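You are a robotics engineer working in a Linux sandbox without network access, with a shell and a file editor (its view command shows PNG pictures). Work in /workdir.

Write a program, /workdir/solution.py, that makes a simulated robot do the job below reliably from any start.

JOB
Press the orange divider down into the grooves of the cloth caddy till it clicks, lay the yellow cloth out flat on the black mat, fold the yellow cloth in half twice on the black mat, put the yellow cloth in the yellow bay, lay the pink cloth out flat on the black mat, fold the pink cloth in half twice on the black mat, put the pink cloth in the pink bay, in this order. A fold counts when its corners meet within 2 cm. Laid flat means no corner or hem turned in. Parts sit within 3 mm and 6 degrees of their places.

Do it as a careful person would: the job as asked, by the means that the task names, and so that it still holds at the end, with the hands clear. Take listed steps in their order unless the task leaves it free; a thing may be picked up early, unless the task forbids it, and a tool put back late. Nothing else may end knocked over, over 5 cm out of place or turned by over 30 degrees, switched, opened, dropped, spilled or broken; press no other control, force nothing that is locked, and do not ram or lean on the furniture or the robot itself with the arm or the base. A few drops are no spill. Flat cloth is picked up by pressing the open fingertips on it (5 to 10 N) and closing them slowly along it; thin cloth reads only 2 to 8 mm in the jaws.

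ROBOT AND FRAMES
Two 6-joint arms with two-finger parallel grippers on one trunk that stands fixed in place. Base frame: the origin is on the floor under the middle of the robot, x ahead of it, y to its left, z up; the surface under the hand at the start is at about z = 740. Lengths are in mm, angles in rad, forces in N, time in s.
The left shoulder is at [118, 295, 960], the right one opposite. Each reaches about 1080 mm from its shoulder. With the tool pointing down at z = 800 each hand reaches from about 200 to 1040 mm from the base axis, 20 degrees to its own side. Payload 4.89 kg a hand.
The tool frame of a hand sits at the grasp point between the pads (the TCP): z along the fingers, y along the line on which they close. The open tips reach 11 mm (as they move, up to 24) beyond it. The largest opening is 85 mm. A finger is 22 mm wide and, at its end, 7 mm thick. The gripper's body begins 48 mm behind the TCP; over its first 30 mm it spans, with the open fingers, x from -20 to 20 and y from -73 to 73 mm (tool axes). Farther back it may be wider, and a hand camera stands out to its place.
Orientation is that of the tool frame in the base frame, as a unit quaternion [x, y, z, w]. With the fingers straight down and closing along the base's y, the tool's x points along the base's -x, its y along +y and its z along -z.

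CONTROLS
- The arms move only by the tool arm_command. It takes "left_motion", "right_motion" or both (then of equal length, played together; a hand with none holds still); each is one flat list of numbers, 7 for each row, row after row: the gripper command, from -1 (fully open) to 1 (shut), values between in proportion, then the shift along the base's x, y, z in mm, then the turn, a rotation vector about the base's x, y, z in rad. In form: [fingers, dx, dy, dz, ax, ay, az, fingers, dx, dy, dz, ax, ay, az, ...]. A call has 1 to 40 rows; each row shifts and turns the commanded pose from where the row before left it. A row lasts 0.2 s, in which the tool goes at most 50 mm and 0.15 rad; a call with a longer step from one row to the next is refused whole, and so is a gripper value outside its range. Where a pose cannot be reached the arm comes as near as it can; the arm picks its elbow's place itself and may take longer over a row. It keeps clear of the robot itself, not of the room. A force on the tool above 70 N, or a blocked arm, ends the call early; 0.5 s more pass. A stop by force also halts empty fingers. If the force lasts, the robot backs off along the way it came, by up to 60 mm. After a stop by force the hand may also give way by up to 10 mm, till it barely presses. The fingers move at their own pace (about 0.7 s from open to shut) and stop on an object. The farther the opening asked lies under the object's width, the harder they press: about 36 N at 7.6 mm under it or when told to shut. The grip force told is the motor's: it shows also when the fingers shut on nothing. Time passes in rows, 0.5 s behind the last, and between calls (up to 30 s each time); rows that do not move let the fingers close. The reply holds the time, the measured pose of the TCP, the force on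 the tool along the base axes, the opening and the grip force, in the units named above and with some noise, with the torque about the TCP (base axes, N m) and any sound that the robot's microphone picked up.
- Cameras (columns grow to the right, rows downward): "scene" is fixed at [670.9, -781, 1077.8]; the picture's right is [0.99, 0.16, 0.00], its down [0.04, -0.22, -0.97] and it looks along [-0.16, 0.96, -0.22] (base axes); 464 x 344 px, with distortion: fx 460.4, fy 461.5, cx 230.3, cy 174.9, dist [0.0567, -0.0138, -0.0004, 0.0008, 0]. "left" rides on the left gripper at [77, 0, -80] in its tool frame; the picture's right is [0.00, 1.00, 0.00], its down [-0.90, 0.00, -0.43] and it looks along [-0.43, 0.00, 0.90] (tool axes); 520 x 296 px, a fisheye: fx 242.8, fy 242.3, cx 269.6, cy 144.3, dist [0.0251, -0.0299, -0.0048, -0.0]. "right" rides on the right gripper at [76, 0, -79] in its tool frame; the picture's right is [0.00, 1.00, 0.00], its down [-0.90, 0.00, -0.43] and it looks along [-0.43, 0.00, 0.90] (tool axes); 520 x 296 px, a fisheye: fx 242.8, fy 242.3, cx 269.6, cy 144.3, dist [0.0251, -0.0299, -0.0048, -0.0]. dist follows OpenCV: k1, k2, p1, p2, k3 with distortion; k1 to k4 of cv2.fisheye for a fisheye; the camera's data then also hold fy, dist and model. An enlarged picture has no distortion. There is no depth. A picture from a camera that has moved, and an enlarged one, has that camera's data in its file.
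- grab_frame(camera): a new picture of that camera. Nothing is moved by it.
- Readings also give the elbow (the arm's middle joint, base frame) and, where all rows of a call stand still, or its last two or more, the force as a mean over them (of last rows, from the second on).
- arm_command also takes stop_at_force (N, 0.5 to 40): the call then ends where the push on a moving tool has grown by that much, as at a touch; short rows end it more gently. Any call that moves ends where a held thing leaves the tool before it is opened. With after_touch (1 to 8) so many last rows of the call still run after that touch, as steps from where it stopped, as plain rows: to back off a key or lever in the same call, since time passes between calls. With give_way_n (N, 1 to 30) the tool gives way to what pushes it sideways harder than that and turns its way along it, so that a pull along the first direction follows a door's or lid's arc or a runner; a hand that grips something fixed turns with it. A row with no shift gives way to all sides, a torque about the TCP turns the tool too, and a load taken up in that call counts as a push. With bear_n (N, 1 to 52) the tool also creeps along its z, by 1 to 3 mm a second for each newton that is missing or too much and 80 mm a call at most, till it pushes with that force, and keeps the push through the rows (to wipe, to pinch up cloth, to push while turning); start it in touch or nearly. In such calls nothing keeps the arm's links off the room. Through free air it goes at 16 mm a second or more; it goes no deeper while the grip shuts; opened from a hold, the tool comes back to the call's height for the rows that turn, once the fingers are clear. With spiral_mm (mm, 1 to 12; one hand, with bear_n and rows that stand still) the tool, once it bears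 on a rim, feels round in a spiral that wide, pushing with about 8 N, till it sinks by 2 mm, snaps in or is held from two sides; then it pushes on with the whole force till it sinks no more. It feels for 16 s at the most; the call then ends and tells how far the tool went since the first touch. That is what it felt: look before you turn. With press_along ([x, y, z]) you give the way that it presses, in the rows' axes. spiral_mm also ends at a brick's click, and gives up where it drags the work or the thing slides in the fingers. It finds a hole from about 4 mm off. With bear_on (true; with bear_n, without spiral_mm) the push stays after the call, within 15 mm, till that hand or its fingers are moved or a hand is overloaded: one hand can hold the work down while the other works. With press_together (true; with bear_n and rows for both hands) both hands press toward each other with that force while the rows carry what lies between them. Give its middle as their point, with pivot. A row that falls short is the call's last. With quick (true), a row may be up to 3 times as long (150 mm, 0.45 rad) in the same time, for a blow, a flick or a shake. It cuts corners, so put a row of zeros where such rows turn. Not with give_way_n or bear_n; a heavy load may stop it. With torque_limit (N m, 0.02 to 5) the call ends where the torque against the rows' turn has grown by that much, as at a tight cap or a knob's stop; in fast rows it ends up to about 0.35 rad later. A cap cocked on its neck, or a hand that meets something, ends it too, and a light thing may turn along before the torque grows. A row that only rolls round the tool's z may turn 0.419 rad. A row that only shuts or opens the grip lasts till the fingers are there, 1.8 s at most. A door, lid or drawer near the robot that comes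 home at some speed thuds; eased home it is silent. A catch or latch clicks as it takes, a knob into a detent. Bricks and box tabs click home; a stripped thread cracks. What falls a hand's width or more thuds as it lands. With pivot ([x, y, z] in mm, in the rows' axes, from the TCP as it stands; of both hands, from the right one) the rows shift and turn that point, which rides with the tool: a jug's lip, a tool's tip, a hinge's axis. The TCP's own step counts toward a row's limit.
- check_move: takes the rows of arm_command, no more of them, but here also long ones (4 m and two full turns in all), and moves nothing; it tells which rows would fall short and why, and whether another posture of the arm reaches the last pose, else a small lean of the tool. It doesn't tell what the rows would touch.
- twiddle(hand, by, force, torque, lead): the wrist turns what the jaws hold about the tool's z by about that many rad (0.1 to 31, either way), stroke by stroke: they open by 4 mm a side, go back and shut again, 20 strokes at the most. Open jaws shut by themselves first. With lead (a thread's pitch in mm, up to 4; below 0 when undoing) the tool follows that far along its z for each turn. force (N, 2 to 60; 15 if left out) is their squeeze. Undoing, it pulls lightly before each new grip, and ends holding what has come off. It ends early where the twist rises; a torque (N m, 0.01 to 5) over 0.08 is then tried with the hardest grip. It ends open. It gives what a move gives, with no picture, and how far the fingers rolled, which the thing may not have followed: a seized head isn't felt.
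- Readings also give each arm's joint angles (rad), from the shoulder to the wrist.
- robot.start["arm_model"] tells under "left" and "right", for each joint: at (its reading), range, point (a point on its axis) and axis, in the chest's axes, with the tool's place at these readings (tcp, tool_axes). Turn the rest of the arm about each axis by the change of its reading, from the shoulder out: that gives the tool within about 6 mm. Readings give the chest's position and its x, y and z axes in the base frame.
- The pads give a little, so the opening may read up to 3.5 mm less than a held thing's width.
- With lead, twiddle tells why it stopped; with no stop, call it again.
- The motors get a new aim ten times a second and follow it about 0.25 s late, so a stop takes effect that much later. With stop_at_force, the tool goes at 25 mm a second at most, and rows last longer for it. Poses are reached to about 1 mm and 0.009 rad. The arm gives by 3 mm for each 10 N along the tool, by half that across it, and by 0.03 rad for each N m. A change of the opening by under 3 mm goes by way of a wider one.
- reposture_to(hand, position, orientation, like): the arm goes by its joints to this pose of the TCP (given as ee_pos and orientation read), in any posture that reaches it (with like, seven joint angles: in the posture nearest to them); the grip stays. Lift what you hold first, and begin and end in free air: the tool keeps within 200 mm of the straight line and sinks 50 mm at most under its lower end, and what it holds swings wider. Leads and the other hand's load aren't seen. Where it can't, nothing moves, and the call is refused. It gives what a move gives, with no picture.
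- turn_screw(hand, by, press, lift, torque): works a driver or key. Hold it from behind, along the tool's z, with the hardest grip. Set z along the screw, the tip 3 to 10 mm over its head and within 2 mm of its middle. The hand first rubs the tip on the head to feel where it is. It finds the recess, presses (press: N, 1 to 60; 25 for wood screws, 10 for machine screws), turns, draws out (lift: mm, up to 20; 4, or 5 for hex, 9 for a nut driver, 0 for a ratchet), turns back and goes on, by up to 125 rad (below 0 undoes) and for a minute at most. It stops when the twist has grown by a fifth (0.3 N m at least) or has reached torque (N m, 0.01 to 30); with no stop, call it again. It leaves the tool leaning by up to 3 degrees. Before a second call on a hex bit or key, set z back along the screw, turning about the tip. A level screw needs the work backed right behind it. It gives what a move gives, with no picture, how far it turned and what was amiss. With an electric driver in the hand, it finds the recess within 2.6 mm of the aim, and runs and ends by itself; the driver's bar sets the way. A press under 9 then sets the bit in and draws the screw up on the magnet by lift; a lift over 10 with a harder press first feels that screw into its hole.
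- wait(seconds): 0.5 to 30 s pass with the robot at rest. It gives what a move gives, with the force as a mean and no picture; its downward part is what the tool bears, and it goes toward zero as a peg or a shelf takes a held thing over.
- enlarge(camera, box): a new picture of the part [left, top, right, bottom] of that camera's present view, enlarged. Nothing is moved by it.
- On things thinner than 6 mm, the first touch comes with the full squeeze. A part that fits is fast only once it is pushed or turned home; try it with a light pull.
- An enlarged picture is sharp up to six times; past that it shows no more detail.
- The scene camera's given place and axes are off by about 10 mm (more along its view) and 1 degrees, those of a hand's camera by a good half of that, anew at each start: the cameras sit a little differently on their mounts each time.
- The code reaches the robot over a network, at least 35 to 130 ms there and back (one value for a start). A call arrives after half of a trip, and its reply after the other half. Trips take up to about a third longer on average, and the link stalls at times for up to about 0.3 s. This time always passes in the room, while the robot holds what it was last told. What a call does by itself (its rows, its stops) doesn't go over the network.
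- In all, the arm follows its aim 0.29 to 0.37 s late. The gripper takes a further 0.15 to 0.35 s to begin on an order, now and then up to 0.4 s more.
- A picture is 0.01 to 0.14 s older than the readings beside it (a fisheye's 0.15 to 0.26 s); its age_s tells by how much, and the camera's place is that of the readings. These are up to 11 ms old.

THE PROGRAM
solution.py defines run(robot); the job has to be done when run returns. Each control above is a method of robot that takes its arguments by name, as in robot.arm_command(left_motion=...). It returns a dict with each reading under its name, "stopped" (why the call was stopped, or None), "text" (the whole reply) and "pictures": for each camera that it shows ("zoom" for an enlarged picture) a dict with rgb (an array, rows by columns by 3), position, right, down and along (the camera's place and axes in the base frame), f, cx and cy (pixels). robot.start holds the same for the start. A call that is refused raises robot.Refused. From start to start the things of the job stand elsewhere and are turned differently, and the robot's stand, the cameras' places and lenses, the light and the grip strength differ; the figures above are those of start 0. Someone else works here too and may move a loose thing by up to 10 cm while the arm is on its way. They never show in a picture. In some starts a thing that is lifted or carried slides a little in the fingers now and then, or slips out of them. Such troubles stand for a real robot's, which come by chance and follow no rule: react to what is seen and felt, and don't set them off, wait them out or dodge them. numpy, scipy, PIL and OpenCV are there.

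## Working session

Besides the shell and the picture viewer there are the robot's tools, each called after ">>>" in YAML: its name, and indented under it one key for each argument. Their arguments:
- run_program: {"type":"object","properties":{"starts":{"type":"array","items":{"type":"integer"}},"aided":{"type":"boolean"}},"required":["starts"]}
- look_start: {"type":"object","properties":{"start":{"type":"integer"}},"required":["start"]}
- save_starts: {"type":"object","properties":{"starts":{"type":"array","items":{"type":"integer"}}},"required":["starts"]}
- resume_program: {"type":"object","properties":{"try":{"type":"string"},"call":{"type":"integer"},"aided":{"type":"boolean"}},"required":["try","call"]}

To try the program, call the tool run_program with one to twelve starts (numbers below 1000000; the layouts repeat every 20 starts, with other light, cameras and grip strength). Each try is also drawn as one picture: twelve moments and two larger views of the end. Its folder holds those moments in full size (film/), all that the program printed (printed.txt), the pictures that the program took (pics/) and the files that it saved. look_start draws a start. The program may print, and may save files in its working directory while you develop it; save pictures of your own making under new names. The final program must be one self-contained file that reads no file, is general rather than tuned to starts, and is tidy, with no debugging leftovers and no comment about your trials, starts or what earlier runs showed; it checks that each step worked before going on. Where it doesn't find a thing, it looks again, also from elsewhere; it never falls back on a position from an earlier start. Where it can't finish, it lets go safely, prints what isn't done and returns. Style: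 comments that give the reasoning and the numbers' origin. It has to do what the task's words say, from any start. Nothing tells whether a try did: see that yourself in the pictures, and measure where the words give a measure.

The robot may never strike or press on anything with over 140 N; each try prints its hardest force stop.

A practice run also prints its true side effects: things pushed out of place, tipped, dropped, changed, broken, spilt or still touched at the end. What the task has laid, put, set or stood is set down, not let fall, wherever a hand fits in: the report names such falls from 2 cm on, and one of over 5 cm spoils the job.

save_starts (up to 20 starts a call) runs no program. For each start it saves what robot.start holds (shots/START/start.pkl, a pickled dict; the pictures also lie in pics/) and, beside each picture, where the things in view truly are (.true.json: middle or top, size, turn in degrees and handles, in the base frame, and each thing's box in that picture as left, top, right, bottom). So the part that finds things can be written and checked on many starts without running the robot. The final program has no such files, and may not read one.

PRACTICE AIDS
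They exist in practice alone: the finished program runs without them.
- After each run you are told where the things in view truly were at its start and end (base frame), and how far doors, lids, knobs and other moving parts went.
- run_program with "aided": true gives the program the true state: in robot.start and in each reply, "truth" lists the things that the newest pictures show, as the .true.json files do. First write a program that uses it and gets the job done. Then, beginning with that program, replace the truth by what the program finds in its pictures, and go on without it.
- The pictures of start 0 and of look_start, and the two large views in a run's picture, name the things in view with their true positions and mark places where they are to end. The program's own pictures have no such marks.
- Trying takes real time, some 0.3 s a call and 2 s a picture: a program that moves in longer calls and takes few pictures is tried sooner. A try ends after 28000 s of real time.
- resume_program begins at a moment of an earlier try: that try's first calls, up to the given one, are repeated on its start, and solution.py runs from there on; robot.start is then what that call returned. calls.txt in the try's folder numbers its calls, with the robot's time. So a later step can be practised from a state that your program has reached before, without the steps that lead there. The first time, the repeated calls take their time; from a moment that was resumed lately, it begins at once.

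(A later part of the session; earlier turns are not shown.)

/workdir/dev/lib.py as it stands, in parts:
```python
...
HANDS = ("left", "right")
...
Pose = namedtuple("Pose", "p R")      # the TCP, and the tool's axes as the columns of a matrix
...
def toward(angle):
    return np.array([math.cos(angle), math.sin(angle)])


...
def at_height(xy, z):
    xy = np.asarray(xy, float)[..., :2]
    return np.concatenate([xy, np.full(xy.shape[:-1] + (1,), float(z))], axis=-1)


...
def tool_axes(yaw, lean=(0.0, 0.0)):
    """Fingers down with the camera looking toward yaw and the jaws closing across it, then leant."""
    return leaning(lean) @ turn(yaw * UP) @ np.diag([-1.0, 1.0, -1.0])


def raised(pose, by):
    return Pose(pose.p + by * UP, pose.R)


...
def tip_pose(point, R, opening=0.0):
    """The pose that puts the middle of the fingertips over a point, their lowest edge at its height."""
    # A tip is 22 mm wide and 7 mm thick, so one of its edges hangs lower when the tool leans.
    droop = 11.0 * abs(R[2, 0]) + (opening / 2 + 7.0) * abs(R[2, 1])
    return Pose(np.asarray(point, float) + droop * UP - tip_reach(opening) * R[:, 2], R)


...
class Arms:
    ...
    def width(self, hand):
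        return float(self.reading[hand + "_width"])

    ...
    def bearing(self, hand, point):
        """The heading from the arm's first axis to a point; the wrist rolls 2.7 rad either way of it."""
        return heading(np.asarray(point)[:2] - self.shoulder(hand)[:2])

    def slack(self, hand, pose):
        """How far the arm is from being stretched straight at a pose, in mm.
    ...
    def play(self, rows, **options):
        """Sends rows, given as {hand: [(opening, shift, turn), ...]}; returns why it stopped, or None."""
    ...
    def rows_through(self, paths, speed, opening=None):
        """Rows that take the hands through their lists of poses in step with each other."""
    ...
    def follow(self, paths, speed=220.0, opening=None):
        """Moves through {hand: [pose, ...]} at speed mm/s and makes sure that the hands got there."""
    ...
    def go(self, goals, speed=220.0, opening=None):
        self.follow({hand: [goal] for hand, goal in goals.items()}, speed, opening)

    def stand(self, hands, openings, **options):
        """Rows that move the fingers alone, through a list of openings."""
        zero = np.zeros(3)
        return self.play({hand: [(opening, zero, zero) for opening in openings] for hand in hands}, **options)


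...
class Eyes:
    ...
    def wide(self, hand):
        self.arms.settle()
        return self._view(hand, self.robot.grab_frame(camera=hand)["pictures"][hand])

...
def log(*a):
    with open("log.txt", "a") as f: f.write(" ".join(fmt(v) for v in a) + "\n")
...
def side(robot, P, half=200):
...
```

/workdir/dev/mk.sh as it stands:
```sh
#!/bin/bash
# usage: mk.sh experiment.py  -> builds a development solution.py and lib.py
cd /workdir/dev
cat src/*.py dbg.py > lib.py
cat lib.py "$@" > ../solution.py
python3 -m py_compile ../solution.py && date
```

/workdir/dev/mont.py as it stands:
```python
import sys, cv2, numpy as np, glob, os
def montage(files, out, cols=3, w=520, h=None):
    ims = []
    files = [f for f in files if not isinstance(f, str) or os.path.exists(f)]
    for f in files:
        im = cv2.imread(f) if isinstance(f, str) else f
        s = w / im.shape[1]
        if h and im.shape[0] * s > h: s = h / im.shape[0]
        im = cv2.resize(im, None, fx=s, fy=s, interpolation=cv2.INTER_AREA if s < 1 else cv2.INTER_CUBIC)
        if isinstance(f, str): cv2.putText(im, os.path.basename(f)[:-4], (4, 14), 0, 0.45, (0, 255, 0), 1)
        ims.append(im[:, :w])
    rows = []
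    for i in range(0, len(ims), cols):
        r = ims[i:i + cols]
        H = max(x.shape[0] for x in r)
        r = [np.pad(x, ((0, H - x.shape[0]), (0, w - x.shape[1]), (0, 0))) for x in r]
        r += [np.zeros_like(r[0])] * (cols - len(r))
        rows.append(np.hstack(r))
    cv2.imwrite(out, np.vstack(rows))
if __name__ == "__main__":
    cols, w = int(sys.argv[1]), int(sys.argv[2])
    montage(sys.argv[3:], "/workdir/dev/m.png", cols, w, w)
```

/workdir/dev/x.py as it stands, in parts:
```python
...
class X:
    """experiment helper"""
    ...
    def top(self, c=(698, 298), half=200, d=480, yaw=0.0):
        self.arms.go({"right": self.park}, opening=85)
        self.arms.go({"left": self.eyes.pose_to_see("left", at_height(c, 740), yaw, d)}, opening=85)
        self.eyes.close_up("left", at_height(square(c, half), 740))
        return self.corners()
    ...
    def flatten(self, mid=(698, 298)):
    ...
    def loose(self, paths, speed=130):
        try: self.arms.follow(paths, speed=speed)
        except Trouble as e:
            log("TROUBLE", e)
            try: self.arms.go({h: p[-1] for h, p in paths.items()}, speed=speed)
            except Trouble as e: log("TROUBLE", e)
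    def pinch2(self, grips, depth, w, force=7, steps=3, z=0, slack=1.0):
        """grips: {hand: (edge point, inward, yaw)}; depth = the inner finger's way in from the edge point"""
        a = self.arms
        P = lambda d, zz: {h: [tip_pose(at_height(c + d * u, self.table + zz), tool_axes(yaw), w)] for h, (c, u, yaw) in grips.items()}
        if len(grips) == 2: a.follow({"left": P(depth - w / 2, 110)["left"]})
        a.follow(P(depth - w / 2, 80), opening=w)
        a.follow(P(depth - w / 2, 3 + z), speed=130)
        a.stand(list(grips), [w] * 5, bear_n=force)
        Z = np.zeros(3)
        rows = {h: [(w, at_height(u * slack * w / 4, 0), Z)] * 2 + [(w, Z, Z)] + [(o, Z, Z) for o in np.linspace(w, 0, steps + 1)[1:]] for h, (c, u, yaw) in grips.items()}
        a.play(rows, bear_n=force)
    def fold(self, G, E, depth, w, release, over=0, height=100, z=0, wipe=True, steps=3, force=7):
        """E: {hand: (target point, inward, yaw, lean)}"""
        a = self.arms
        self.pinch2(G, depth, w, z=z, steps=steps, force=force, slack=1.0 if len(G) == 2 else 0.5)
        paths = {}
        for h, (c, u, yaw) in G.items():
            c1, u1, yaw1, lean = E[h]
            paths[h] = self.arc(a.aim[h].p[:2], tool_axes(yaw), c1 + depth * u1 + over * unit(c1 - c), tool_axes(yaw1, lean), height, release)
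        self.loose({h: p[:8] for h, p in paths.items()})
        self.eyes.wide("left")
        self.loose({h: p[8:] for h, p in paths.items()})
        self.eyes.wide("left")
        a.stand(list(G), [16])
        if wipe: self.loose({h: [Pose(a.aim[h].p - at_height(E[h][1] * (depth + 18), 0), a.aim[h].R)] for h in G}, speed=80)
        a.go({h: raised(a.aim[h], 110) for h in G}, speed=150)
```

View /workdir/dev/m.png

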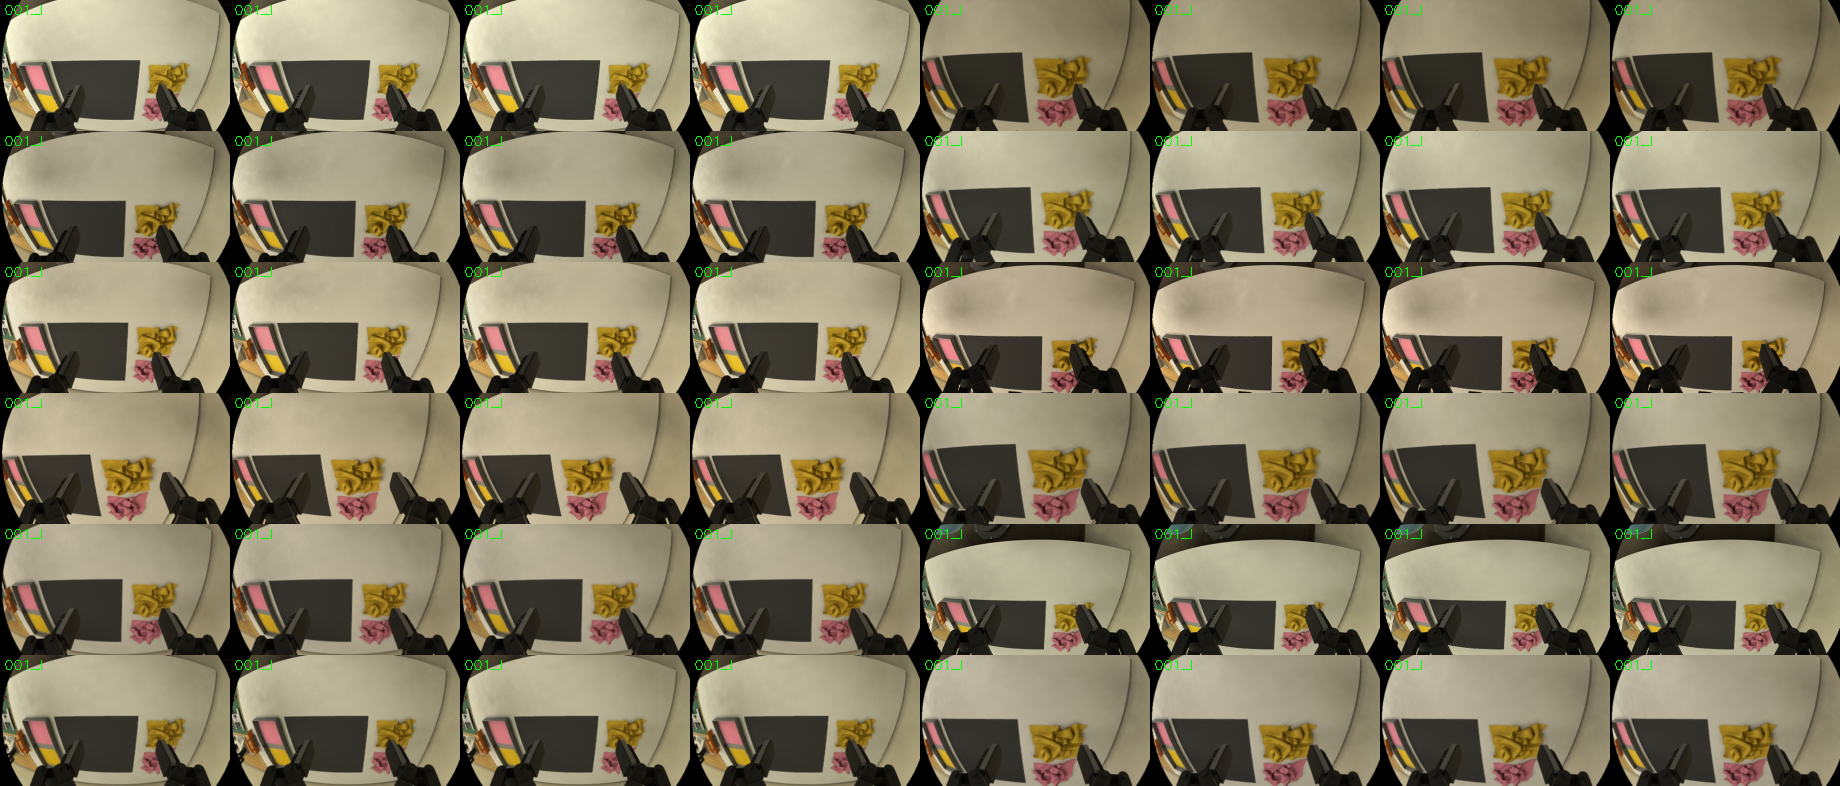

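```bash
cd /workdir; tail -22 runs/011_start0/log.txt | cut -c1-210; for k in 1 2 3 4 5 6 7 8 9 10 11; do echo "== $k"; grep -A7 "view v/003" runs/011_start$k/log.txt | tail -4 | head -3 | sed -E 's/n=[0-9]+ //g; s/ real [0-9]+//' | cut -c1-170; done
```

```text
    #40 [58s real 128] R n=1 p=[480.8, -60.1, 1000.2] F=[-0.05, 0.27, -0.22] w=85.3 g=0.1  
    #41 [60s real 131] L n=8 p=[668.2, 302.6, 1126.8] F=[-0.1, 0.8, 0.4] w=85.4 g=0.1  
    #42 [62s real 132]  
      TRUE yellow cloth [[551, 449, 746], [550, 149, 743], [851, 144, 745], [849, 443, 741]] top 746 open 1.00 {'centre': [704.0, 293.0, 741.0]}
    view v/003_l
    #44 [65s real 136] L n=8 p=[838.9, 153.2, 874.5] F=[-0.8, 0.1, -0.4] w=85.4 g=0.1  
    #45 [69s real 140] L n=12 p=[838.8, 153.3, 841.3] F=[-0.3, -0.5, 0.2] w=29.9 g=0.1 R n=12 p=[562.3, 159.6, 844.4] F=[-0.1, 0.5, -0.5] w=30.2 g=0.1  
    #46 [70s real 143] L n=3 p=[840.1, 156.2, 767.3] F=[-0.4, -0.2, 0.0] w=29.9 g=0.0 R n=3 p=[563.1, 159.8, 767.1] F=[0.6, 0.2, -0.2] w=30.2 g=0.1  
    #47 [72s real 147] L n=5 p=[840.2, 156.2, 764.9] F=[-0.87, 0.31, 5.71] w=30.2 g=0.5 R n=5 p=[563.3, 159.9, 764.6] F=[-0.72, -0.82, 5.8] w=30.9 g=0.5  
    #48 [84s real 178] L n=6 p=[828.8, 167.7, 765.4] F=[0.09, -0.08, 7.08] w=0.0 g=22.9 R n=6 p=[574.6, 170.9, 765.4] F=[0.77, 1.09, 7.03] w=2.3 g=17.8  
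    #49 [87s real 185] L n=8 p=[827.8, 296.3, 866.7] F=[-0.4, -1.0, -0.6] w=0.0 g=22.1 R n=8 p=[568.4, 296.7, 868.5] F=[-0.3, -0.4, -0.5] w=2.3 g=17.2  
    #50 [88s real 187]  
      TRUE yellow cloth [[563, 498, 746], [575, 295, 838], [805, 210, 741], [850, 418, 741]] top 857 open 0.76 {'centre': [681.0, 323.0, 754.0]}
    view v/004_l
    #52 [90s real 195] L n=8 p=[825.9, 423.9, 771.3] F=[-0.8, 0.1, 1.0] w=0.0 g=22.5 R n=8 p=[565.4, 421.1, 771.9] F=[0.4, 0.5, -0.5] w=2.3 g=17.7  
    #53 [92s real 199]  
      TRUE yellow cloth [[565, 510, 746], [579, 428, 745], [772, 296, 760], [849, 414, 741]] top 766 open 0.55 {'centre': [680.0, 373.0, 746.0]}
    view v/005_l
    #55 [93s real 203] L n=1 p=[825.9, 423.8, 771.5] F=[-0.04, 0.0, 0.11] w=16.0 g=0.1 R n=1 p=[565.5, 420.8, 772.2] F=[-0.03, -0.04, 0.11] w=16.4 g=0.1  
    #56 [95s real 205] L n=4 p=[861.8, 459.9, 771.7] F=[0.5, 0.3, -0.3] w=16.0 g=0.1 R n=4 p=[531.3, 457.0, 772.5] F=[-0.3, 0.3, -0.2] w=16.4 g=0.0  
    #57 [96s real 206] L n=4 p=[862.0, 458.4, 880.6] F=[-0.3, -0.7, 0.2] w=16.0 g=0.1 R n=4 p=[530.8, 455.4, 881.9] F=[0.1, 0.9, 0.4] w=16.4 g=0.1  
    #58 [98s real 208] R n=13 p=[528.6, 433.6, 887.3] F=[0.5, -0.3, -0.1] w=85.1 g=0.1  {'right hand out of reach, approached as far as the arm can': 'row 1 (row 1: the arm would meet the other arm; short by 20
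== 1
    #47 [69s] L p=[835.7, 158.5, 764.4] F=[-1.19, 0.56, 6.07] w=35.9 g=1.0 R p=[562.9, 161.5, 763.9] F=[-0.37, -0.68, 6.07] w=36.2 g=0.8  
    #48 [77s] L p=[823.1, 171.7, 765.5] F=[0.31, -0.21, 7.0] w=0.0 g=25.0 R p=[575.4, 174.9, 765.4] F=[0.84, 0.99, 7.07] w=2.3 g=4.0  
    #49 [80s] L p=[821.9, 297.3, 865.9] F=[0.3, 0.1, 0.4] w=0.0 g=25.1 R p=[570.1, 296.5, 869.5] F=[0.1, -0.3, -0.5] w=2.3 g=3.5  
== 2
    #53 [78s] L p=[845.8, 154.7, 765.4] F=[-0.76, -0.41, 6.0] w=24.1 g=0.4 R p=[564.3, 156.6, 765.1] F=[-0.32, -0.72, 5.76] w=24.3 g=0.5  
    #54 [85s] L p=[837.3, 163.4, 765.5] F=[0.56, 0.12, 7.15] w=0.0 g=21.1 R p=[573.3, 166.1, 765.4] F=[0.19, -0.43, 7.15] w=2.0 g=26.8  
    #55 [88s] L p=[834.2, 298.2, 866.2] F=[-0.6, 0.3, 0.4] w=0.0 g=20.5 R p=[563.9, 295.5, 868.1] F=[0.3, 0.1, -1.0] w=2.0 g=26.9  
== 3
    #53 [80s] L p=[843.5, 154.2, 763.8] F=[-0.84, 0.22, 6.12] w=40.1 g=1.5 R p=[558.7, 157.6, 763.5] F=[-0.32, 0.01, 5.6] w=40.1 g=0.8  
    #54 [97s] L p=[829.7, 169.1, 765.4] F=[-0.03, 0.48, 7.17] w=2.6 g=3.2 R p=[572.6, 171.8, 765.6] F=[0.42, 0.91, 7.02] w=2.7 g=4.5  
    #55 [99s] L p=[828.3, 297.1, 866.7] F=[-0.8, -0.1, 0.1] w=1.3 g=30.8 R p=[567.1, 297.6, 867.3] F=[0.4, 0.6, 0.1] w=2.5 g=3.9  
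== 4
    #53 [78s] L p=[839.3, 158.7, 764.8] F=[-1.1, 0.38, 5.65] w=30.5 g=0.7 R p=[566.6, 160.8, 765.0] F=[-0.86, -0.1, 5.46] w=30.4 g=0.1  
    #54 [82s] L p=[828.9, 170.4, 765.4] F=[-0.31, 0.22, 7.43] w=1.3 g=28.8 R p=[578.1, 171.4, 765.3] F=[0.42, 0.76, 7.09] w=2.1 g=29.1  
    #55 [84s] L p=[827.0, 299.5, 867.5] F=[-0.2, -0.4, 0.4] w=0.7 g=29.1 R p=[568.9, 296.6, 870.2] F=[0.6, 0.5, 0.0] w=2.1 g=29.3  
== 5
    #47 [69s] L p=[837.2, 158.9, 764.3] F=[-1.2, 0.41, 5.74] w=36.5 g=1.1 R p=[563.9, 163.0, 764.2] F=[-0.76, -0.85, 6.11] w=36.5 g=1.1  
    #48 [76s] L p=[825.1, 171.9, 765.6] F=[-0.26, 0.37, 7.11] w=2.7 g=4.7 R p=[576.6, 175.9, 765.4] F=[-0.5, -0.7, 7.0] w=2.5 g=9.9  
    #49 [78s] L p=[822.2, 295.9, 866.1] F=[-0.1, -0.1, -0.4] w=1.0 g=30.8 R p=[570.4, 296.9, 869.3] F=[0.8, -0.4, 1.2] w=2.5 g=9.9  
== 6
    #47 [72s] L p=[838.6, 154.6, 765.5] F=[-1.01, -0.49, 6.1] w=24.5 g=0.2 R p=[560.5, 158.7, 765.1] F=[-0.54, -0.05, 5.07] w=24.2 g=0.5  
    #48 [79s] L p=[830.1, 163.6, 765.4] F=[0.07, 0.32, 6.82] w=0.0 g=8.7 R p=[569.2, 167.4, 765.5] F=[0.21, 0.68, 7.18] w=2.3 g=6.4  
    #49 [80s] L p=[829.4, 179.8, 788.7] F=[0.6, 0.4, -0.2] w=0.0 g=7.9 R p=[568.2, 182.4, 790.3] F=[1.0, 0.3, -0.4] w=2.3 g=6.4 STOP stopped in row 4 (left hand): the hel
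== 7
    #47 [69s] L p=[843.9, 152.1, 763.8] F=[-1.02, 0.04, 5.79] w=40.6 g=1.4 R p=[558.8, 156.6, 763.4] F=[-0.22, 0.36, 4.78] w=40.7 g=1.0  
    #48 [80s] L p=[830.4, 167.5, 765.2] F=[-0.2, 0.49, 7.11] w=1.7 g=1.6 R p=[573.4, 170.9, 765.6] F=[0.75, -0.06, 7.18] w=2.5 g=15.2  
    #49 [83s] L p=[826.7, 297.3, 865.3] F=[0.1, 0.0, -0.2] w=0.3 g=28.6 R p=[567.4, 297.2, 869.0] F=[0.3, 0.0, -0.6] w=2.1 g=14.2  
== 8
    #47 [70s] L p=[834.6, 156.7, 764.5] F=[-0.71, 0.44, 5.52] w=30.8 g=1.1 R p=[563.2, 160.9, 764.8] F=[-0.61, -1.17, 5.66] w=30.5 g=0.0  
    #48 [72s] L p=[824.1, 168.4, 765.7] F=[-0.27, 0.4, 7.5] w=2.1 g=25.0 R p=[574.4, 172.6, 765.5] F=[-0.01, 0.76, 7.25] w=2.1 g=24.5  
    #49 [74s] L p=[825.4, 298.8, 867.0] F=[-0.1, -0.6, 0.8] w=2.1 g=24.9 R p=[565.9, 297.0, 869.1] F=[1.3, -0.3, 0.9] w=2.1 g=25.2  
== 9
    #53 [76s] L p=[834.6, 160.5, 764.4] F=[-1.22, 0.16, 6.42] w=36.3 g=1.2 R p=[563.8, 164.9, 764.1] F=[-0.75, -0.56, 5.64] w=36.2 g=1.0  
    #54 [82s] L p=[822.3, 173.8, 765.5] F=[0.36, 0.26, 7.18] w=2.4 g=9.1 R p=[577.1, 177.9, 765.4] F=[0.81, 0.33, 7.42] w=2.2 g=10.8  
    #55 [86s] L p=[821.6, 297.1, 865.0] F=[0.9, -0.5, 0.4] w=1.8 g=7.2 R p=[571.8, 299.5, 870.7] F=[-0.4, 0.6, 0.7] w=2.2 g=10.6  
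== 10
    #53 [76s] L p=[839.4, 152.3, 765.4] F=[-0.47, 0.15, 5.79] w=24.6 g=0.6 R p=[558.5, 154.9, 765.2] F=[-0.21, -0.29, 5.61] w=24.1 g=0.5  
    #54 [79s] L p=[830.8, 160.8, 765.4] F=[-0.42, 0.33, 7.16] w=0.0 g=29.6 R p=[567.1, 163.0, 765.5] F=[-0.06, -0.89, 7.15] w=1.6 g=37.0  
    #55 [81s] L p=[828.1, 296.7, 866.3] F=[0.8, 0.3, 0.0] w=0.0 g=29.9 R p=[562.5, 298.6, 868.9] F=[0.0, -0.6, 0.5] w=1.6 g=36.7  
== 11
    #41 [64s] L p=[840.9, 152.9, 763.9] F=[-0.71, -0.42, 6.47] w=40.4 g=1.1 R p=[561.1, 158.8, 763.3] F=[0.05, 0.08, 5.64] w=40.4 g=1.4  
    #42 [66s] L p=[827.2, 167.6, 765.6] F=[0.42, -0.57, 8.12] w=1.6 g=29.2 R p=[574.5, 172.9, 765.3] F=[0.25, 0.63, 7.89] w=1.9 g=28.6  
    #43 [68s] L p=[826.2, 299.9, 866.6] F=[-0.9, -0.2, 0.0] w=1.6 g=29.0 R p=[565.3, 299.3, 866.3] F=[1.3, -0.1, 0.5] w=1.9 g=28.3  
```

```bash
cd /workdir/dev; cat > tail.py <<'EOF'

_run = run
def run(robot):
    try: _run(robot)
    except Exception as e:
        import traceback
        log("CRASH", repr(e)[:200]); log(traceback.format_exc())
EOF
sed -i 's/cat lib.py "$@" > /cat lib.py "$@" tail.py > /' mk.sh
python3 - <<'EOF'
s=open('x.py').read()
s=s.replace('''        self.arms.go({"right": self.park}, opening=85)
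''','''        p, R = self.arms.aim["right"]
        self.arms.follow({"right": [Pose(np.array([p[0], min(p[1], 200), p[2]]), R), self.park]}, opening=85)
''')
s=s.replace("a.go({h: raised(a.aim[h], 110) for h in G}, speed=150)","a.go({h: raised(a.aim[h], 75) for h in G}, speed=150)")
s=s.replace("wipe=True, steps=3, force=7):","wipe=True, steps=3, force=7, slack=1.0):").replace("slack=1.0 if len(G) == 2 else 0.5)","slack=slack)")
s=s.replace("        a.play(rows, bear_n=force)\n","        a.play(rows, bear_n=force)\n        log('PINCH', *[f'{a.width(h):.1f}/{a.reading[h + \"_gripper_force\"]:.0f}' for h in sorted(grips)])\n")
open('x.py','w').write(s)
EOF
cat > e8.py <<'EOF'

def run(robot):
    x = X(robot); a = x.arms; k = x.k
    depth, w = [(31, 30), (38, 36), (30, 40), (44, 40), (50, 46), (40, 50)][k % 6]
    steps = [2, 1][k // 6]
    one = k in (1, 4, 8, 9)
    log("VARIANT", depth, w, steps, one)
    x.flatten()
    C = x.top()
    d = math.radians; U = lambda deg: toward(d(deg))
    G = {"right": (C[1] + [13, 0], U(90), d(0)), "left": (C[2] - [13, 0], U(90), d(0))}
    E = {"right": (C[0] + [13, 0], U(-90), d(0), 0.45 * U(59)), "left": (C[3] - [13, 0], U(-90), d(0), (0, 0))}
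    x.fold(G, E, depth, w, 8, over=4, steps=steps)
    C = x.top()
    log("RESULT fold1", C[1] - C[0], C[2] - C[3])
    if not one:
        P = {"right": C[0] + [20, -125], "left": C[3] + [-20, -125]}
        R = tool_axes(0)
        a.go({"left": tip_pose(at_height(P["left"], 850), R)})
        a.go({h: tip_pose(at_height(p, 810), R) for h, p in P.items()}, opening=0)
        a.go({h: tip_pose(at_height(p, 746), R) for h, p in P.items()}, speed=150)
        a.stand(HANDS, [0] * 4, bear_n=6)
        a.play(a.rows_through({h: [Pose(a.aim[h].p + [-8, -152, 0], R)] for h in HANDS}, 100), bear_n=6)
        a.go({h: raised(a.aim[h], 100) for h in HANDS})
    C = x.top()
    log("RESULT slid", C[1] - C[0], C[2] - C[3])
    N, F = C[0], C[3]
    s = np.array([0, -1.])
    if one:
        G = {"left": (N + 68 * s, U(0), d(-90))}; E = {"left": (F + 68 * s, U(180), d(-90), (0, 0))}
    else:
        G = {"left": (N + 13 * s, U(0), d(-90)), "right": (N + 133 * s, U(0), d(90))}
        E = {"left": (F + 13 * s, U(180), d(-90), (0, 0)), "right": (F + 133 * s, U(180), d(90), 0.35 * U(50))}
    x.fold(G, E, depth, w, 14, over=4, z=2, steps=steps)
    C = x.top()
    log("RESULT fold2", C - C[3])
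    F = C[3]
    if one: G = {"left": (F + [-146, -73], U(0), d(-90))}
    else: G = {"left": (F + [-146, -13], U(0), d(-90)), "right": (F + [-146, -133], U(0), d(90))}
    x.pinch2(G, 34, 44, z=6, slack=1, steps=steps)
    off = {h: np.array([0, g[0][1] - F[1] + 73]) for h, g in G.items()}
    def path(pts): return {h: [tip_pose(at_height(np.array(p[:2]) + off[h], p[2]), tool_axes(G[h][2])) for p in pts] for h in G}
    y = F[1] - 73
    x.loose(path([(F[0] - 90, y, 800), (F[0] - 50, y, 870), (F[0] - 30, y, 935)]))
    x.eyes.wide("left"); x.side([800, 220, 860])
    x.loose(path([(775, 0, 935), (755, 0, 880)]))
    x.loose(path([(765, 0, 855), (790, 0, 830), (830, 0, 800), (870, 0, 762)]), speed=70)
    x.eyes.wide("left")
    a.stand(list(G), [22])
    a.go({h: raised(a.aim[h], 130) for h in G}, speed=120)
    C = x.top((828, 0), 120, 400)
    log("RESULT bay", C - C[3], C[3])
EOF
cat > res.sh <<'EOF'
#!/bin/bash
# res.sh run  -> short results
for d in $(ls -d /workdir/runs/$1_* | sort -V); do echo "= ${d##*start}" $(grep -E "^(VARIANT|RESULT|TROUBLE|PINCH|CRASH)" $d/log.txt | sed 's/\.0\b//g; s/RESULT//; s/; the commanded.*//; s/stopped in row//; s/: the held thing left the tool/ lost/; s/, /,/g' | cut -c1-${2:-100}); done
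EOF
chmod +x res.sh; ./mk.sh x.py e8.py
```

```text
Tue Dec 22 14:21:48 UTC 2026
```

>>> run_program:
  starts: [1,7]
  aided: true

```text
start 1: the program ran to its end; ended at 152 s after 97 calls; force stops 0; side effects: none; picture: runs/012_start1/film.png
truly, at the start (base frame, mm): handled divider middle [673.0, -190.0, 788.0], turned 20.0 degrees; yellow cloth middle [630.0, 671.0, 755.0], its own corners [[554.0, 775.0, 747.0], [554.0, 568.0, 744.0], [705.0, 582.0, 741.0], [712.0, 776.0, 741.0]], 36% lying open; black mat top [730.0, 330.0, 740.0], turned 90.0 degrees; yellow bay top [828.0, 0.0, 744.0], turned 90.0 degrees; pink cloth middle [831.0, 671.0, 754.0], its own corners [[723.0, 769.0, 743.0], [744.0, 578.0, 741.0], [887.0, 573.0, 741.0], [900.0, 764.0, 741.0]], 37% lying open; pink bay top [632.0, 0.0, 744.0], turned 90.0 degrees; cloth caddy middle [730.0, 0.0, 760.0], turned -90.0 degrees; divider stand middle [673.0, -190.0, 751.0], turned 20.0 degrees; silicone spacer middle [380.0, -305.0, 749.0], turned -90.0 degrees
truly, at the end (base frame, mm): handled divider middle [673.0, -190.0, 788.0], turned 20.0 degrees; yellow cloth middle [833.0, 1.0, 754.0], its own corners [[818.0, 94.0, 749.0], [773.0, 32.0, 745.0], [751.0, 53.0, 764.0], [733.0, 21.0, 746.0]], 29% lying open; black mat top [730.0, 330.0, 740.0], turned 90.0 degrees; yellow bay top [828.0, 0.0, 744.0], turned 90.0 degrees; pink cloth middle [832.0, 666.0, 754.0], its own corners [[722.0, 770.0, 742.0], [760.0, 546.0, 741.0], [888.0, 573.0, 741.0], [900.0, 764.0, 741.0]], 40% lying open; pink bay top [632.0, 0.0, 744.0], turned 90.0 degrees; cloth caddy middle [730.0, 0.0, 760.0], turned -90.0 degrees; divider stand middle [673.0, -190.0, 751.0], turned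 20.0 degrees; silicone spacer middle [380.0, -305.0, 749.0], turned -90.0 degrees; silicone spacer middle [392.0, -355.0, 749.0], turned -90.0 degrees; carriage plate middle [540.0, -370.0, 762.0], turned -90.0 degrees; silicone spacer middle [380.0, -405.0, 749.0], turned -90.0 degrees

start 7: the program ran to its end; ended at 153 s after 92 calls; force stops 0; side effects: none; picture: runs/012_start7/film.png
truly, at the start (base frame, mm): handled divider middle [612.0, -170.0, 788.0], turned 1.0 degrees; yellow cloth middle [630.0, 671.0, 755.0], its own corners [[554.0, 775.0, 747.0], [554.0, 568.0, 744.0], [705.0, 582.0, 741.0], [712.0, 776.0, 741.0]], 36% lying open; black mat top [730.0, 330.0, 740.0], turned 90.0 degrees; yellow bay top [828.0, 0.0, 744.0], turned 90.0 degrees; pink cloth middle [831.0, 671.0, 754.0], its own corners [[723.0, 769.0, 743.0], [744.0, 578.0, 741.0], [887.0, 573.0, 741.0], [900.0, 764.0, 741.0]], 37% lying open; pink bay top [632.0, 0.0, 744.0], turned 90.0 degrees; cloth caddy middle [730.0, 0.0, 760.0], turned -90.0 degrees; divider stand middle [612.0, -170.0, 751.0], turned 1.0 degrees
truly, at the end (base frame, mm): handled divider middle [612.0, -170.0, 788.0], turned 1.0 degrees; yellow cloth middle [836.0, 245.0, 749.0], its own corners [[756.0, 218.0, 764.0], [881.0, 303.0, 744.0], [876.0, 351.0, 751.0], [883.0, 327.0, 741.0]], 23% lying open; black mat top [730.0, 330.0, 740.0], turned 90.0 degrees; yellow bay top [828.0, 0.0, 744.0], turned 90.0 degrees; pink cloth middle [832.0, 666.0, 754.0], its own corners [[723.0, 773.0, 743.0], [764.0, 543.0, 741.0], [890.0, 573.0, 741.0], [900.0, 764.0, 741.0]], 40% lying open; pink bay top [632.0, 0.0, 744.0], turned 90.0 degrees; cloth caddy middle [730.0, 0.0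, 760.0], turned -90.0 degrees; divider stand middle [612.0, -170.0, 751.0], turned 1.0 degrees
```

```bash
cd /workdir; dev/res.sh 012; python3 dev/mont.py 6 300 $(for k in 1 7; do ls runs/012_start$k/v/*.png | tail -n +3; done)
```

```text
= 1 VARIANT 38 36 2 True PINCH 1.7/31 2.9/9 fold1 [1,-5] [-6,21] slid [1,-5] [-6,21] PINCH 3.1/10 fold2 [[-11,0],[15,-5],[-5,25],[0,0]] PINCH 9.7/26 CRASH Trouble('the left hand fell short of its goal')
= 7 VARIANT 38 36 1 False PINCH 4.1/5 2.3/36 fold1 [8,-16] [8,-49] slid [5,-8] [-19,-44] PINCH 2.6/14 2.2/36 TROUBLE the left hand fell short of its goal TROUBLE the left hand fell short of its goal CRASH Trouble('the right hand fell short of its goal')
```

View /workdir/dev/m.png

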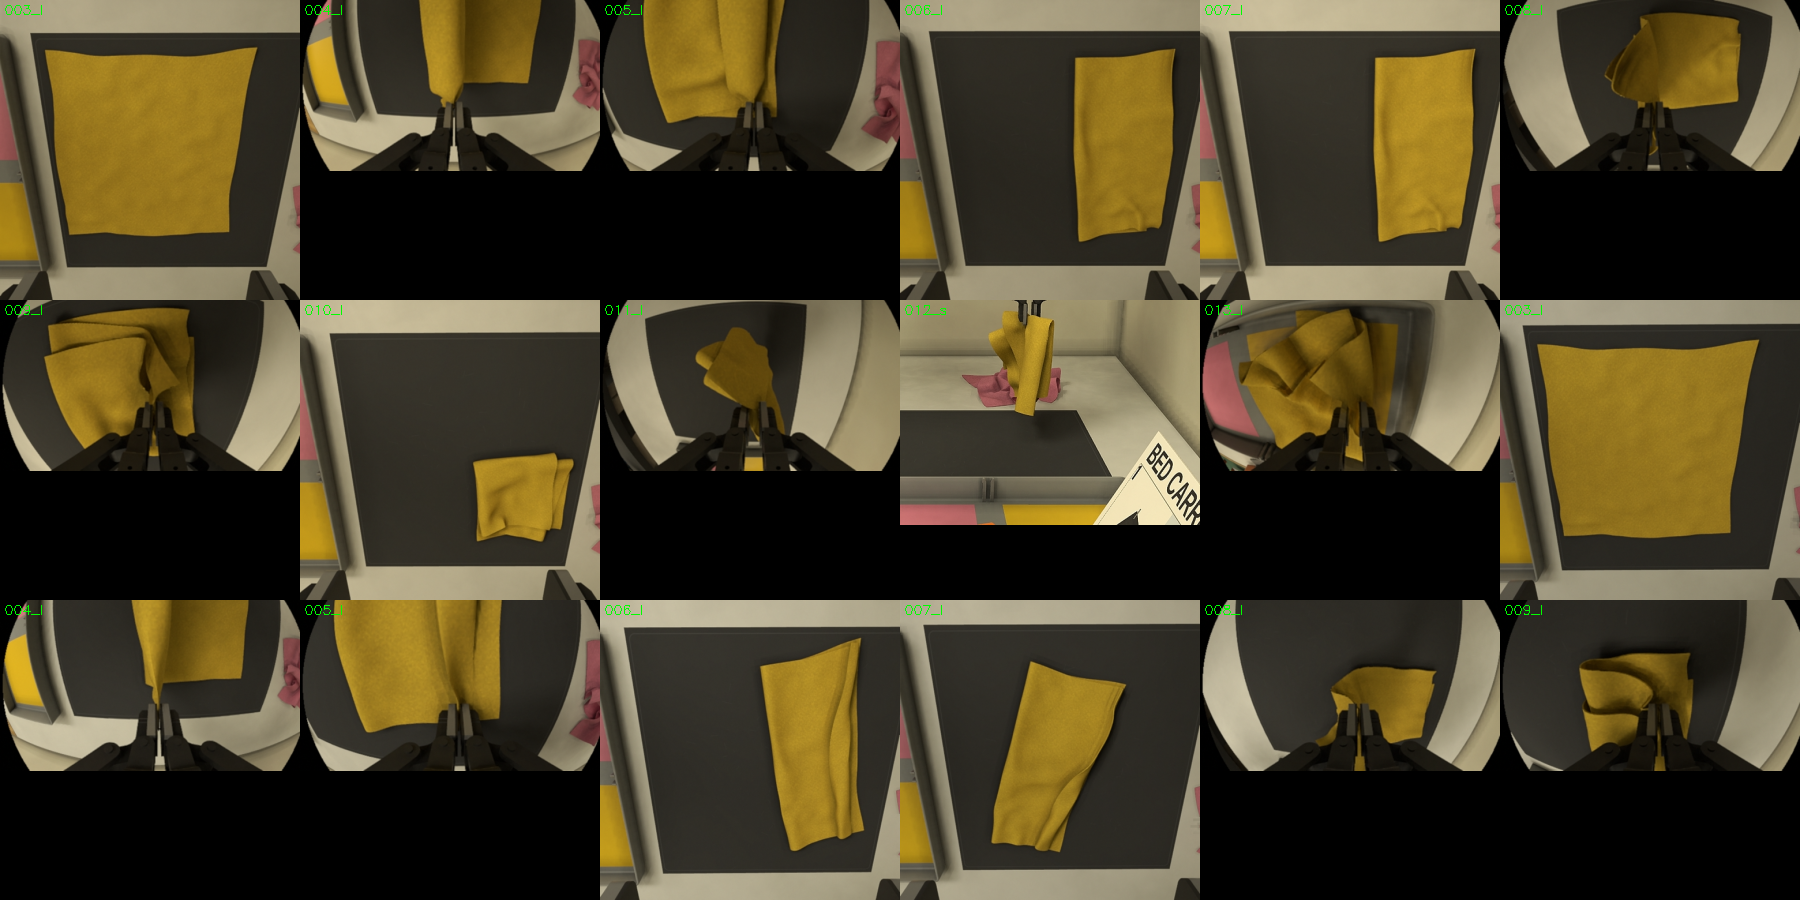

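```bash
cd /workdir; grep -A44 "view v/003" runs/012_start7/log.txt | sed -E 's/n=[0-9]+ //g; s/ real [0-9]+//; s/\.[0-9]+([],])/\1/g; s/yellow cloth//' | grep -v view | cut -c1-260; grep -B3 CRASH runs/012_start1/log.txt | cut -c1-330
```

```text
    #50 [73s] L p=[837, 166, 872] F=[0, -0, -0] w=85.2 g=0.1  
    #51 [75s] L p=[838, 164, 843] F=[0, 0, -0] w=35.9 g=0.0 R p=[565, 167, 843] F=[0, 0, -0] w=36.2 g=0.1  
    #52 [77s] L p=[838, 164, 766] F=[0, -0, 0] w=35.9 g=0.0 R p=[563, 167, 767] F=[-0, -0, 1] w=36.2 g=0.1  
    #53 [78s] L p=[838, 164, 764] F=[-1, 0, 5] w=36.4 g=0.5 R p=[563, 168, 764] F=[-1, -0, 5] w=36.2 g=0.5  
    #54 [85s] L p=[839, 182, 765] F=[-0, -0, 7] w=4.1 g=4.6 R p=[564, 185, 765] F=[0, -0, 7] w=2.3 g=35.9  
PINCH 4.1/5 2.3/36
    #55 [87s] L p=[835, 297, 867] F=[-1, 0, 0] w=2.2 g=35.7 R p=[559, 295, 868] F=[0, -0, 0] w=2.3 g=35.7  
    #56 [88s]  
      TRUE  [[549, 451, 747], [553, 299, 843], [848, 297, 842], [848, 444, 741]] top 859 open 0.58 {'centre': [702, 332, 771]}
    #58 [91s] L p=[834, 412, 769] F=[-0, -0, -1] w=2.2 g=35.9 R p=[555, 404, 774] F=[0, -0, 0] w=2.3 g=35.6  
    #59 [92s]  
      TRUE  [[548, 456, 746], [551, 414, 750], [846, 412, 745], [846, 451, 741]] top 768 open 0.47 {'centre': [701, 381, 745]}
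    #61 [94s] L p=[834, 412, 769] F=[-0, 0, -0] w=16.6 g=0.0 R p=[555, 404, 774] F=[0, -0, -0] w=16.3 g=0.0  
    #62 [96s] L p=[833, 468, 768] F=[-0, -0, 0] w=16.6 g=0.2 R p=[555, 460, 774] F=[1, 0, 0] w=16.3 g=0.1  
    #63 [97s] L p=[834, 468, 844] F=[-0, -0, 0] w=16.6 g=0.0 R p=[555, 461, 849] F=[-0, -0, 0] w=16.3 g=0.1  
    #64 [101s] R p=[478, -59, 998] F=[0, 0, 0] w=85.2 g=0.1  
    #65 [103s] L p=[666, 299, 1127] F=[-0, 0, 0] w=85.2 g=0.0  
    #66 [105s]  
      TRUE  [[543, 448, 744], [551, 432, 758], [846, 452, 746], [838, 501, 741]] top 761 open 0.48 {'centre': [709, 406, 744]}
RESULT fold1 [8, -16] [8, -49]
    #68 [107s] L p=[817, 373, 875] F=[-0, 0, -0] w=85.2 g=0.0  
    #69 [110s] L p=[819, 379, 832] F=[-0, -0, 0] w=0.0 g=28.8 R p=[564, 322, 834] F=[0, -0, 0] w=0.2 g=28.5  
    #70 [111s] L p=[818, 376, 770] F=[-0, -0, 0] w=0.0 g=28.7 R p=[563, 321, 771] F=[-0, -0, 0] w=0.2 g=28.5  
    #71 [113s] L p=[818, 376, 765] F=[-1, 0, 4] w=0.0 g=28.2 R p=[563, 321, 763] F=[0, -0, 1] w=0.2 g=28.6  
    #72 [115s] L p=[811, 225, 765] F=[-0, 0, 5] w=0.0 g=28.5 R p=[555, 171, 763] F=[0, 3, 5] w=0.2 g=29.3  
    #73 [116s] L p=[809, 224, 861] F=[0, -0, 0] w=0.0 g=28.6 R p=[556, 169, 860] F=[-0, -0, -0] w=0.2 g=29.1  
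    #74 [120s] R p=[480, -61, 998] F=[0, -0, -0] w=85.1 g=0.1  
    #75 [122s] L p=[667, 300, 1128] F=[0, -0, 0] w=85.2 g=0.1  
    #76 [123s]  
      TRUE  [[604, 410, 741], [609, 402, 757], [870, 272, 746], [889, 316, 741]] top 768 open 0.47 {'centre': [733, 298, 744]}
RESULT slid [5, -8] [-19, -44]
    #78 [126s] L p=[624, 396, 875] F=[-0, -0, 0] w=85.2 g=0.0  
    #79 [130s] L p=[623, 396, 843] F=[-0, -0, 0] w=36.4 g=0.0 R p=[623, 277, 840] F=[0, -1, 0] w=36.7 g=0.1  
    #80 [131s] L p=[624, 396, 769] F=[-0, -0, 0] w=36.4 g=0.0 R p=[624, 275, 768] F=[-0, 0, 1] w=36.4 g=0.1  
    #81 [133s] L p=[624, 396, 764] F=[-0, -0, 4] w=36.9 g=0.9 R p=[625, 275, 765] F=[-0, -0, 4] w=36.6 g=0.7  
    #82 [139s] L p=[643, 396, 766] F=[-0, -0, 7] w=2.6 g=14.5 R p=[642, 276, 766] F=[-0, 0, 7] w=2.2 g=35.5  
PINCH 2.6/14 2.2/36
    #83 [141s] L p=[749, 348, 869] F=[0, -0, -0] w=2.6 g=14.7 R p=[746, 223, 869] F=[-0, -0, -0] w=2.2 g=35.7  
    #84 [143s]  
      TRUE  [[671, 219, 766], [749, 357, 850], [879, 352, 751], [887, 324, 741]] top 861 open 0.32 {'centre': [780, 265, 776]}
    view v/013_l
    #96 [150s real 348] L n=1 p=[869.9, 0.3, 785.4] F=[-0.19, 0.18, 0.21] w=21.8 g=0.1  
    #97 [152s real 355] L n=6 p=[868.1, 1.6, 892.8] F=[-0.5, 0.4, 0.1] w=21.8 g=0.1  {'left hand out of reach, approached as far as the arm can': 'row 6 (row 6: joint 3 at its end (1 is at the shoulder); short by 22.0 mm and 0.0 rad)'}
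CRASH Trouble('the left hand fell short of its goal')
```

```bash
cd /workdir; grep -A60 "view v/003" runs/012_start1/log.txt | sed -E 's/n=[0-9]+ //g; s/ real [0-9]+//; s/\.[0-9]+([],])/\1/g; s/yellow cloth//; s/F=\[[^]]*\]//g' | grep -E "TRUE|w=1[56]" | cut -c1-130;  python3 - <<'EOF'
import cv2,sys
sys.path.insert(0,'dev')
from mont import montage
def crop(f,cx,cy,r):
    im=cv2.imread(f); return im[max(0,cy-r):cy+r,max(0,cx-r):cx+r]
a='runs/012_start1/v/'; b='runs/012_start7/v/'
L=[crop(a+'005_l.png',265,150,100),crop(a+'006_l.png',390,340,100),crop(a+'006_l.png',390,160,100),crop(a+'010_l.png',385,340,100),
crop(b+'004_l.png',265,150,100),crop(b+'005_l.png',265,150,100),crop(b+'006_l.png',390,340,100),crop(b+'006_l.png',390,160,100)]
montage(L,'dev/m.png',4,400,400)
EOF
```

```text
      TRUE  [[553, 452, 745], [551, 300, 843], [839, 286, 831], [855, 431, 741]] top 859 open 0.56 {'centre': [704, 330, 774]}
      TRUE  [[558, 460, 749], [550, 415, 747], [839, 396, 745], [851, 434, 741]] top 767 open 0.47 {'centre': [702, 377, 745]}
    #55 [82s] L p=[835, 410, 772]  w=16.3 g=0.1 R p=[555, 405, 772]  w=15.6 g=0.1  
    #56 [84s] L p=[836, 466, 772]  w=16.3 g=0.0 R p=[555, 461, 773]  w=15.6 g=0.0  
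    #57 [85s] L p=[835, 466, 847]  w=16.3 g=0.1 R p=[555, 461, 847]  w=15.6 g=0.0  
      TRUE  [[552, 475, 744], [553, 470, 761], [843, 502, 741], [849, 481, 741]] top 761 open 0.53 {'centre': [706, 415, 743]}
      TRUE  [[552, 475, 744], [553, 470, 761], [843, 502, 741], [849, 481, 741]] top 761 open 0.53 {'centre': [706, 415, 743]}
      TRUE  [[666, 453, 864], [678, 456, 879], [844, 502, 741], [849, 481, 741]] top 879 open 0.33 {'centre': [738, 417, 772]}
      TRUE  [[807, 470, 785], [829, 459, 793], [844, 504, 742], [849, 481, 741]] top 793 open 0.29 {'centre': [778, 419, 748]}
    #76 [113s] L p=[813, 412, 777]  w=16.0 g=0.0  
    #77 [115s] L p=[870, 412, 777]  w=16.0 g=0.0  
    #78 [116s] L p=[870, 412, 851]  w=16.0 g=0.0  
      TRUE  [[838, 480, 755], [864, 475, 743], [844, 505, 742], [849, 480, 741]] top 769 open 0.29 {'centre': [780, 418, 746]}
      TRUE  [[789, 478, 836], [829, 439, 779], [808, 465, 787], [809, 437, 781]] top 954 open 0.10 {'centre': [818, 405, 872]}
```

View /workdir/dev/m.png

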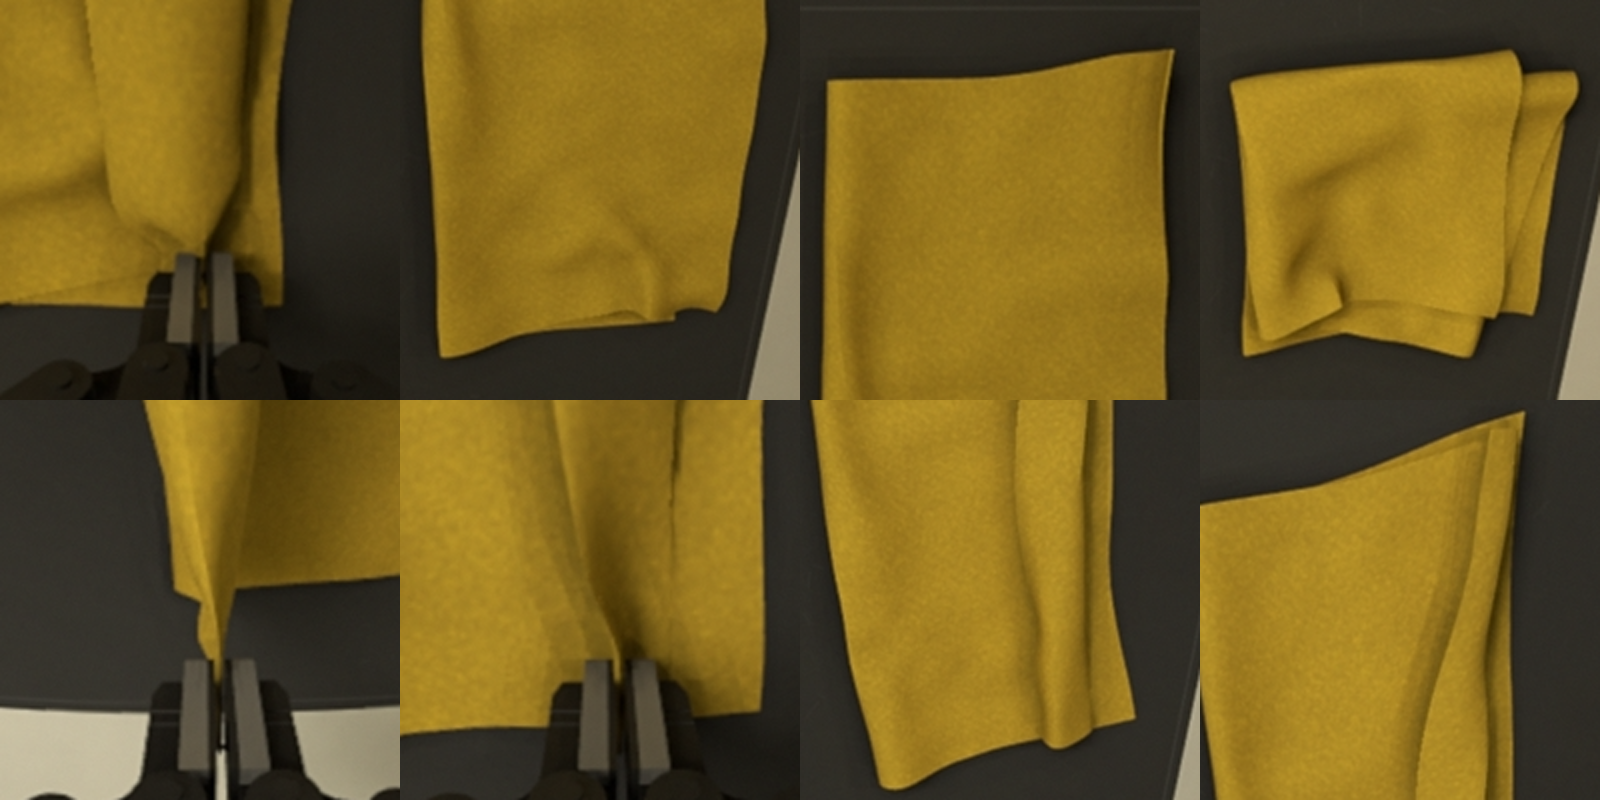

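```bash
cd /workdir/dev; cat >> x.py <<'EOF'
    def ridge(self, P, yaws, w, steps=1, force=7, z=0):
        a = self.arms
        pose = lambda h, zz: [tip_pose(at_height(P[h], self.table + zz), tool_axes(yaws[h]), w)]
        a.follow({"left": pose("left", 110)}, opening=w)
        a.follow({h: pose(h, 80) for h in P}, opening=w)
        a.follow({h: pose(h, 3 + z) for h in P}, speed=130)
        a.stand(list(P), [w] * 6 + list(np.linspace(w, 0, steps + 1)[1:]), bear_n=force)
        log('PINCH', *[f'{a.width(h):.1f}/{a.reading[h + "_gripper_force"]:.0f}' for h in sorted(P)])
        mid = sum(P.values()) / len(P)
        self.off = {h: P[h] - mid for h in P}; self.yaws = yaws
        return mid
    def carry(self, pts, speed=130):
        paths = {}
        for h in self.off:
            paths[h] = []
            for p in pts:
                pt = at_height(np.array(p[:2]) + self.off[h], self.table + p[2])
                for lean in np.arange(0, .8, .05):
                    pose = tip_pose(pt, tool_axes(self.yaws[h], lean * toward(self.arms.bearing(h, pt))))
                    if self.arms.slack(h, pose) > 14: break
                paths[h].append(pose)
        self.loose(paths, speed)
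    def letgo(self, w=40, up=90):
        a = self.arms
        a.stand(list(self.off), [w])
        self.loose({h: [raised(a.aim[h], up)] for h in self.off}, 110)
EOF
cat > e9.py <<'EOF'

def run(robot):
    x = X(robot); a = x.arms; k = x.k
    w, off, steps = [(36, 0, 1), (36, 0, 2), (48, 0, 1), (28, 0, 1), (36, 5, 1), (36, -5, 1), (48, 5, 1), (48, -5, 2), (36, 10, 1), (60, 0, 1), (28, 4, 2), (42, 0, 1)][k]
    log("VARIANT", w, off, steps)
    x.flatten()
    C = x.top()
    q = math.pi / 2
    m = x.ridge({"right": (C[0] + C[1]) / 2 + [17, off], "left": (C[2] + C[3]) / 2 + [-12, off]}, {"left": 0, "right": 0}, w, steps)
    x.carry([(*m, 80), (m[0], 330, 160), (m[0], 370, 160)])
    x.eyes.wide("left"); x.side([700, 330, 830])
    x.carry([(m[0], 300, 115), (m[0], 200, 25), (m[0], 165, 9)], 100)
    x.eyes.wide("left")
    x.letgo()
    C = x.top()
    log("RESULT fold1", C[0] - C[1], C[3] - C[2])
    e = C.mean(0)
    m = x.ridge({"right": e + [off, -133], "left": e + [off, -14]}, {"left": -q, "right": q}, w, steps, z=2)
    x.carry([(*m, 80), (640, m[1], 165), (530, m[1], 165)])
    x.eyes.wide("left"); x.side([600, 220, 830])
    x.carry([(600, m[1], 115), (700, m[1], 28), (735, m[1], 12)], 100)
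    x.eyes.wide("left")
    x.letgo()
    C = x.top()
    log("RESULT fold2", C - C[2])
    m = x.ridge({h: np.array([733, m[1]]) + x.off[h] for h in HANDS}, x.yaws, 50, steps, z=6)
    x.carry([(680, m[1], 80), (640, m[1], 200)])
    x.eyes.wide("left"); x.side([640, 220, 860])
    x.carry([(750, 0, 200), (750, 0, 150)])
    x.carry([(780, 0, 120), (850, 0, 50), (885, 0, 18)], 70)
    x.eyes.wide("left")
    x.letgo(30, 70)
    C = x.top((828, 0), 120, 330, -.5)
    log("RESULT bay", C - C[2], C[2])
EOF
./mk.sh x.py e9.py
```

```text
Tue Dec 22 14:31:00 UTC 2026
```

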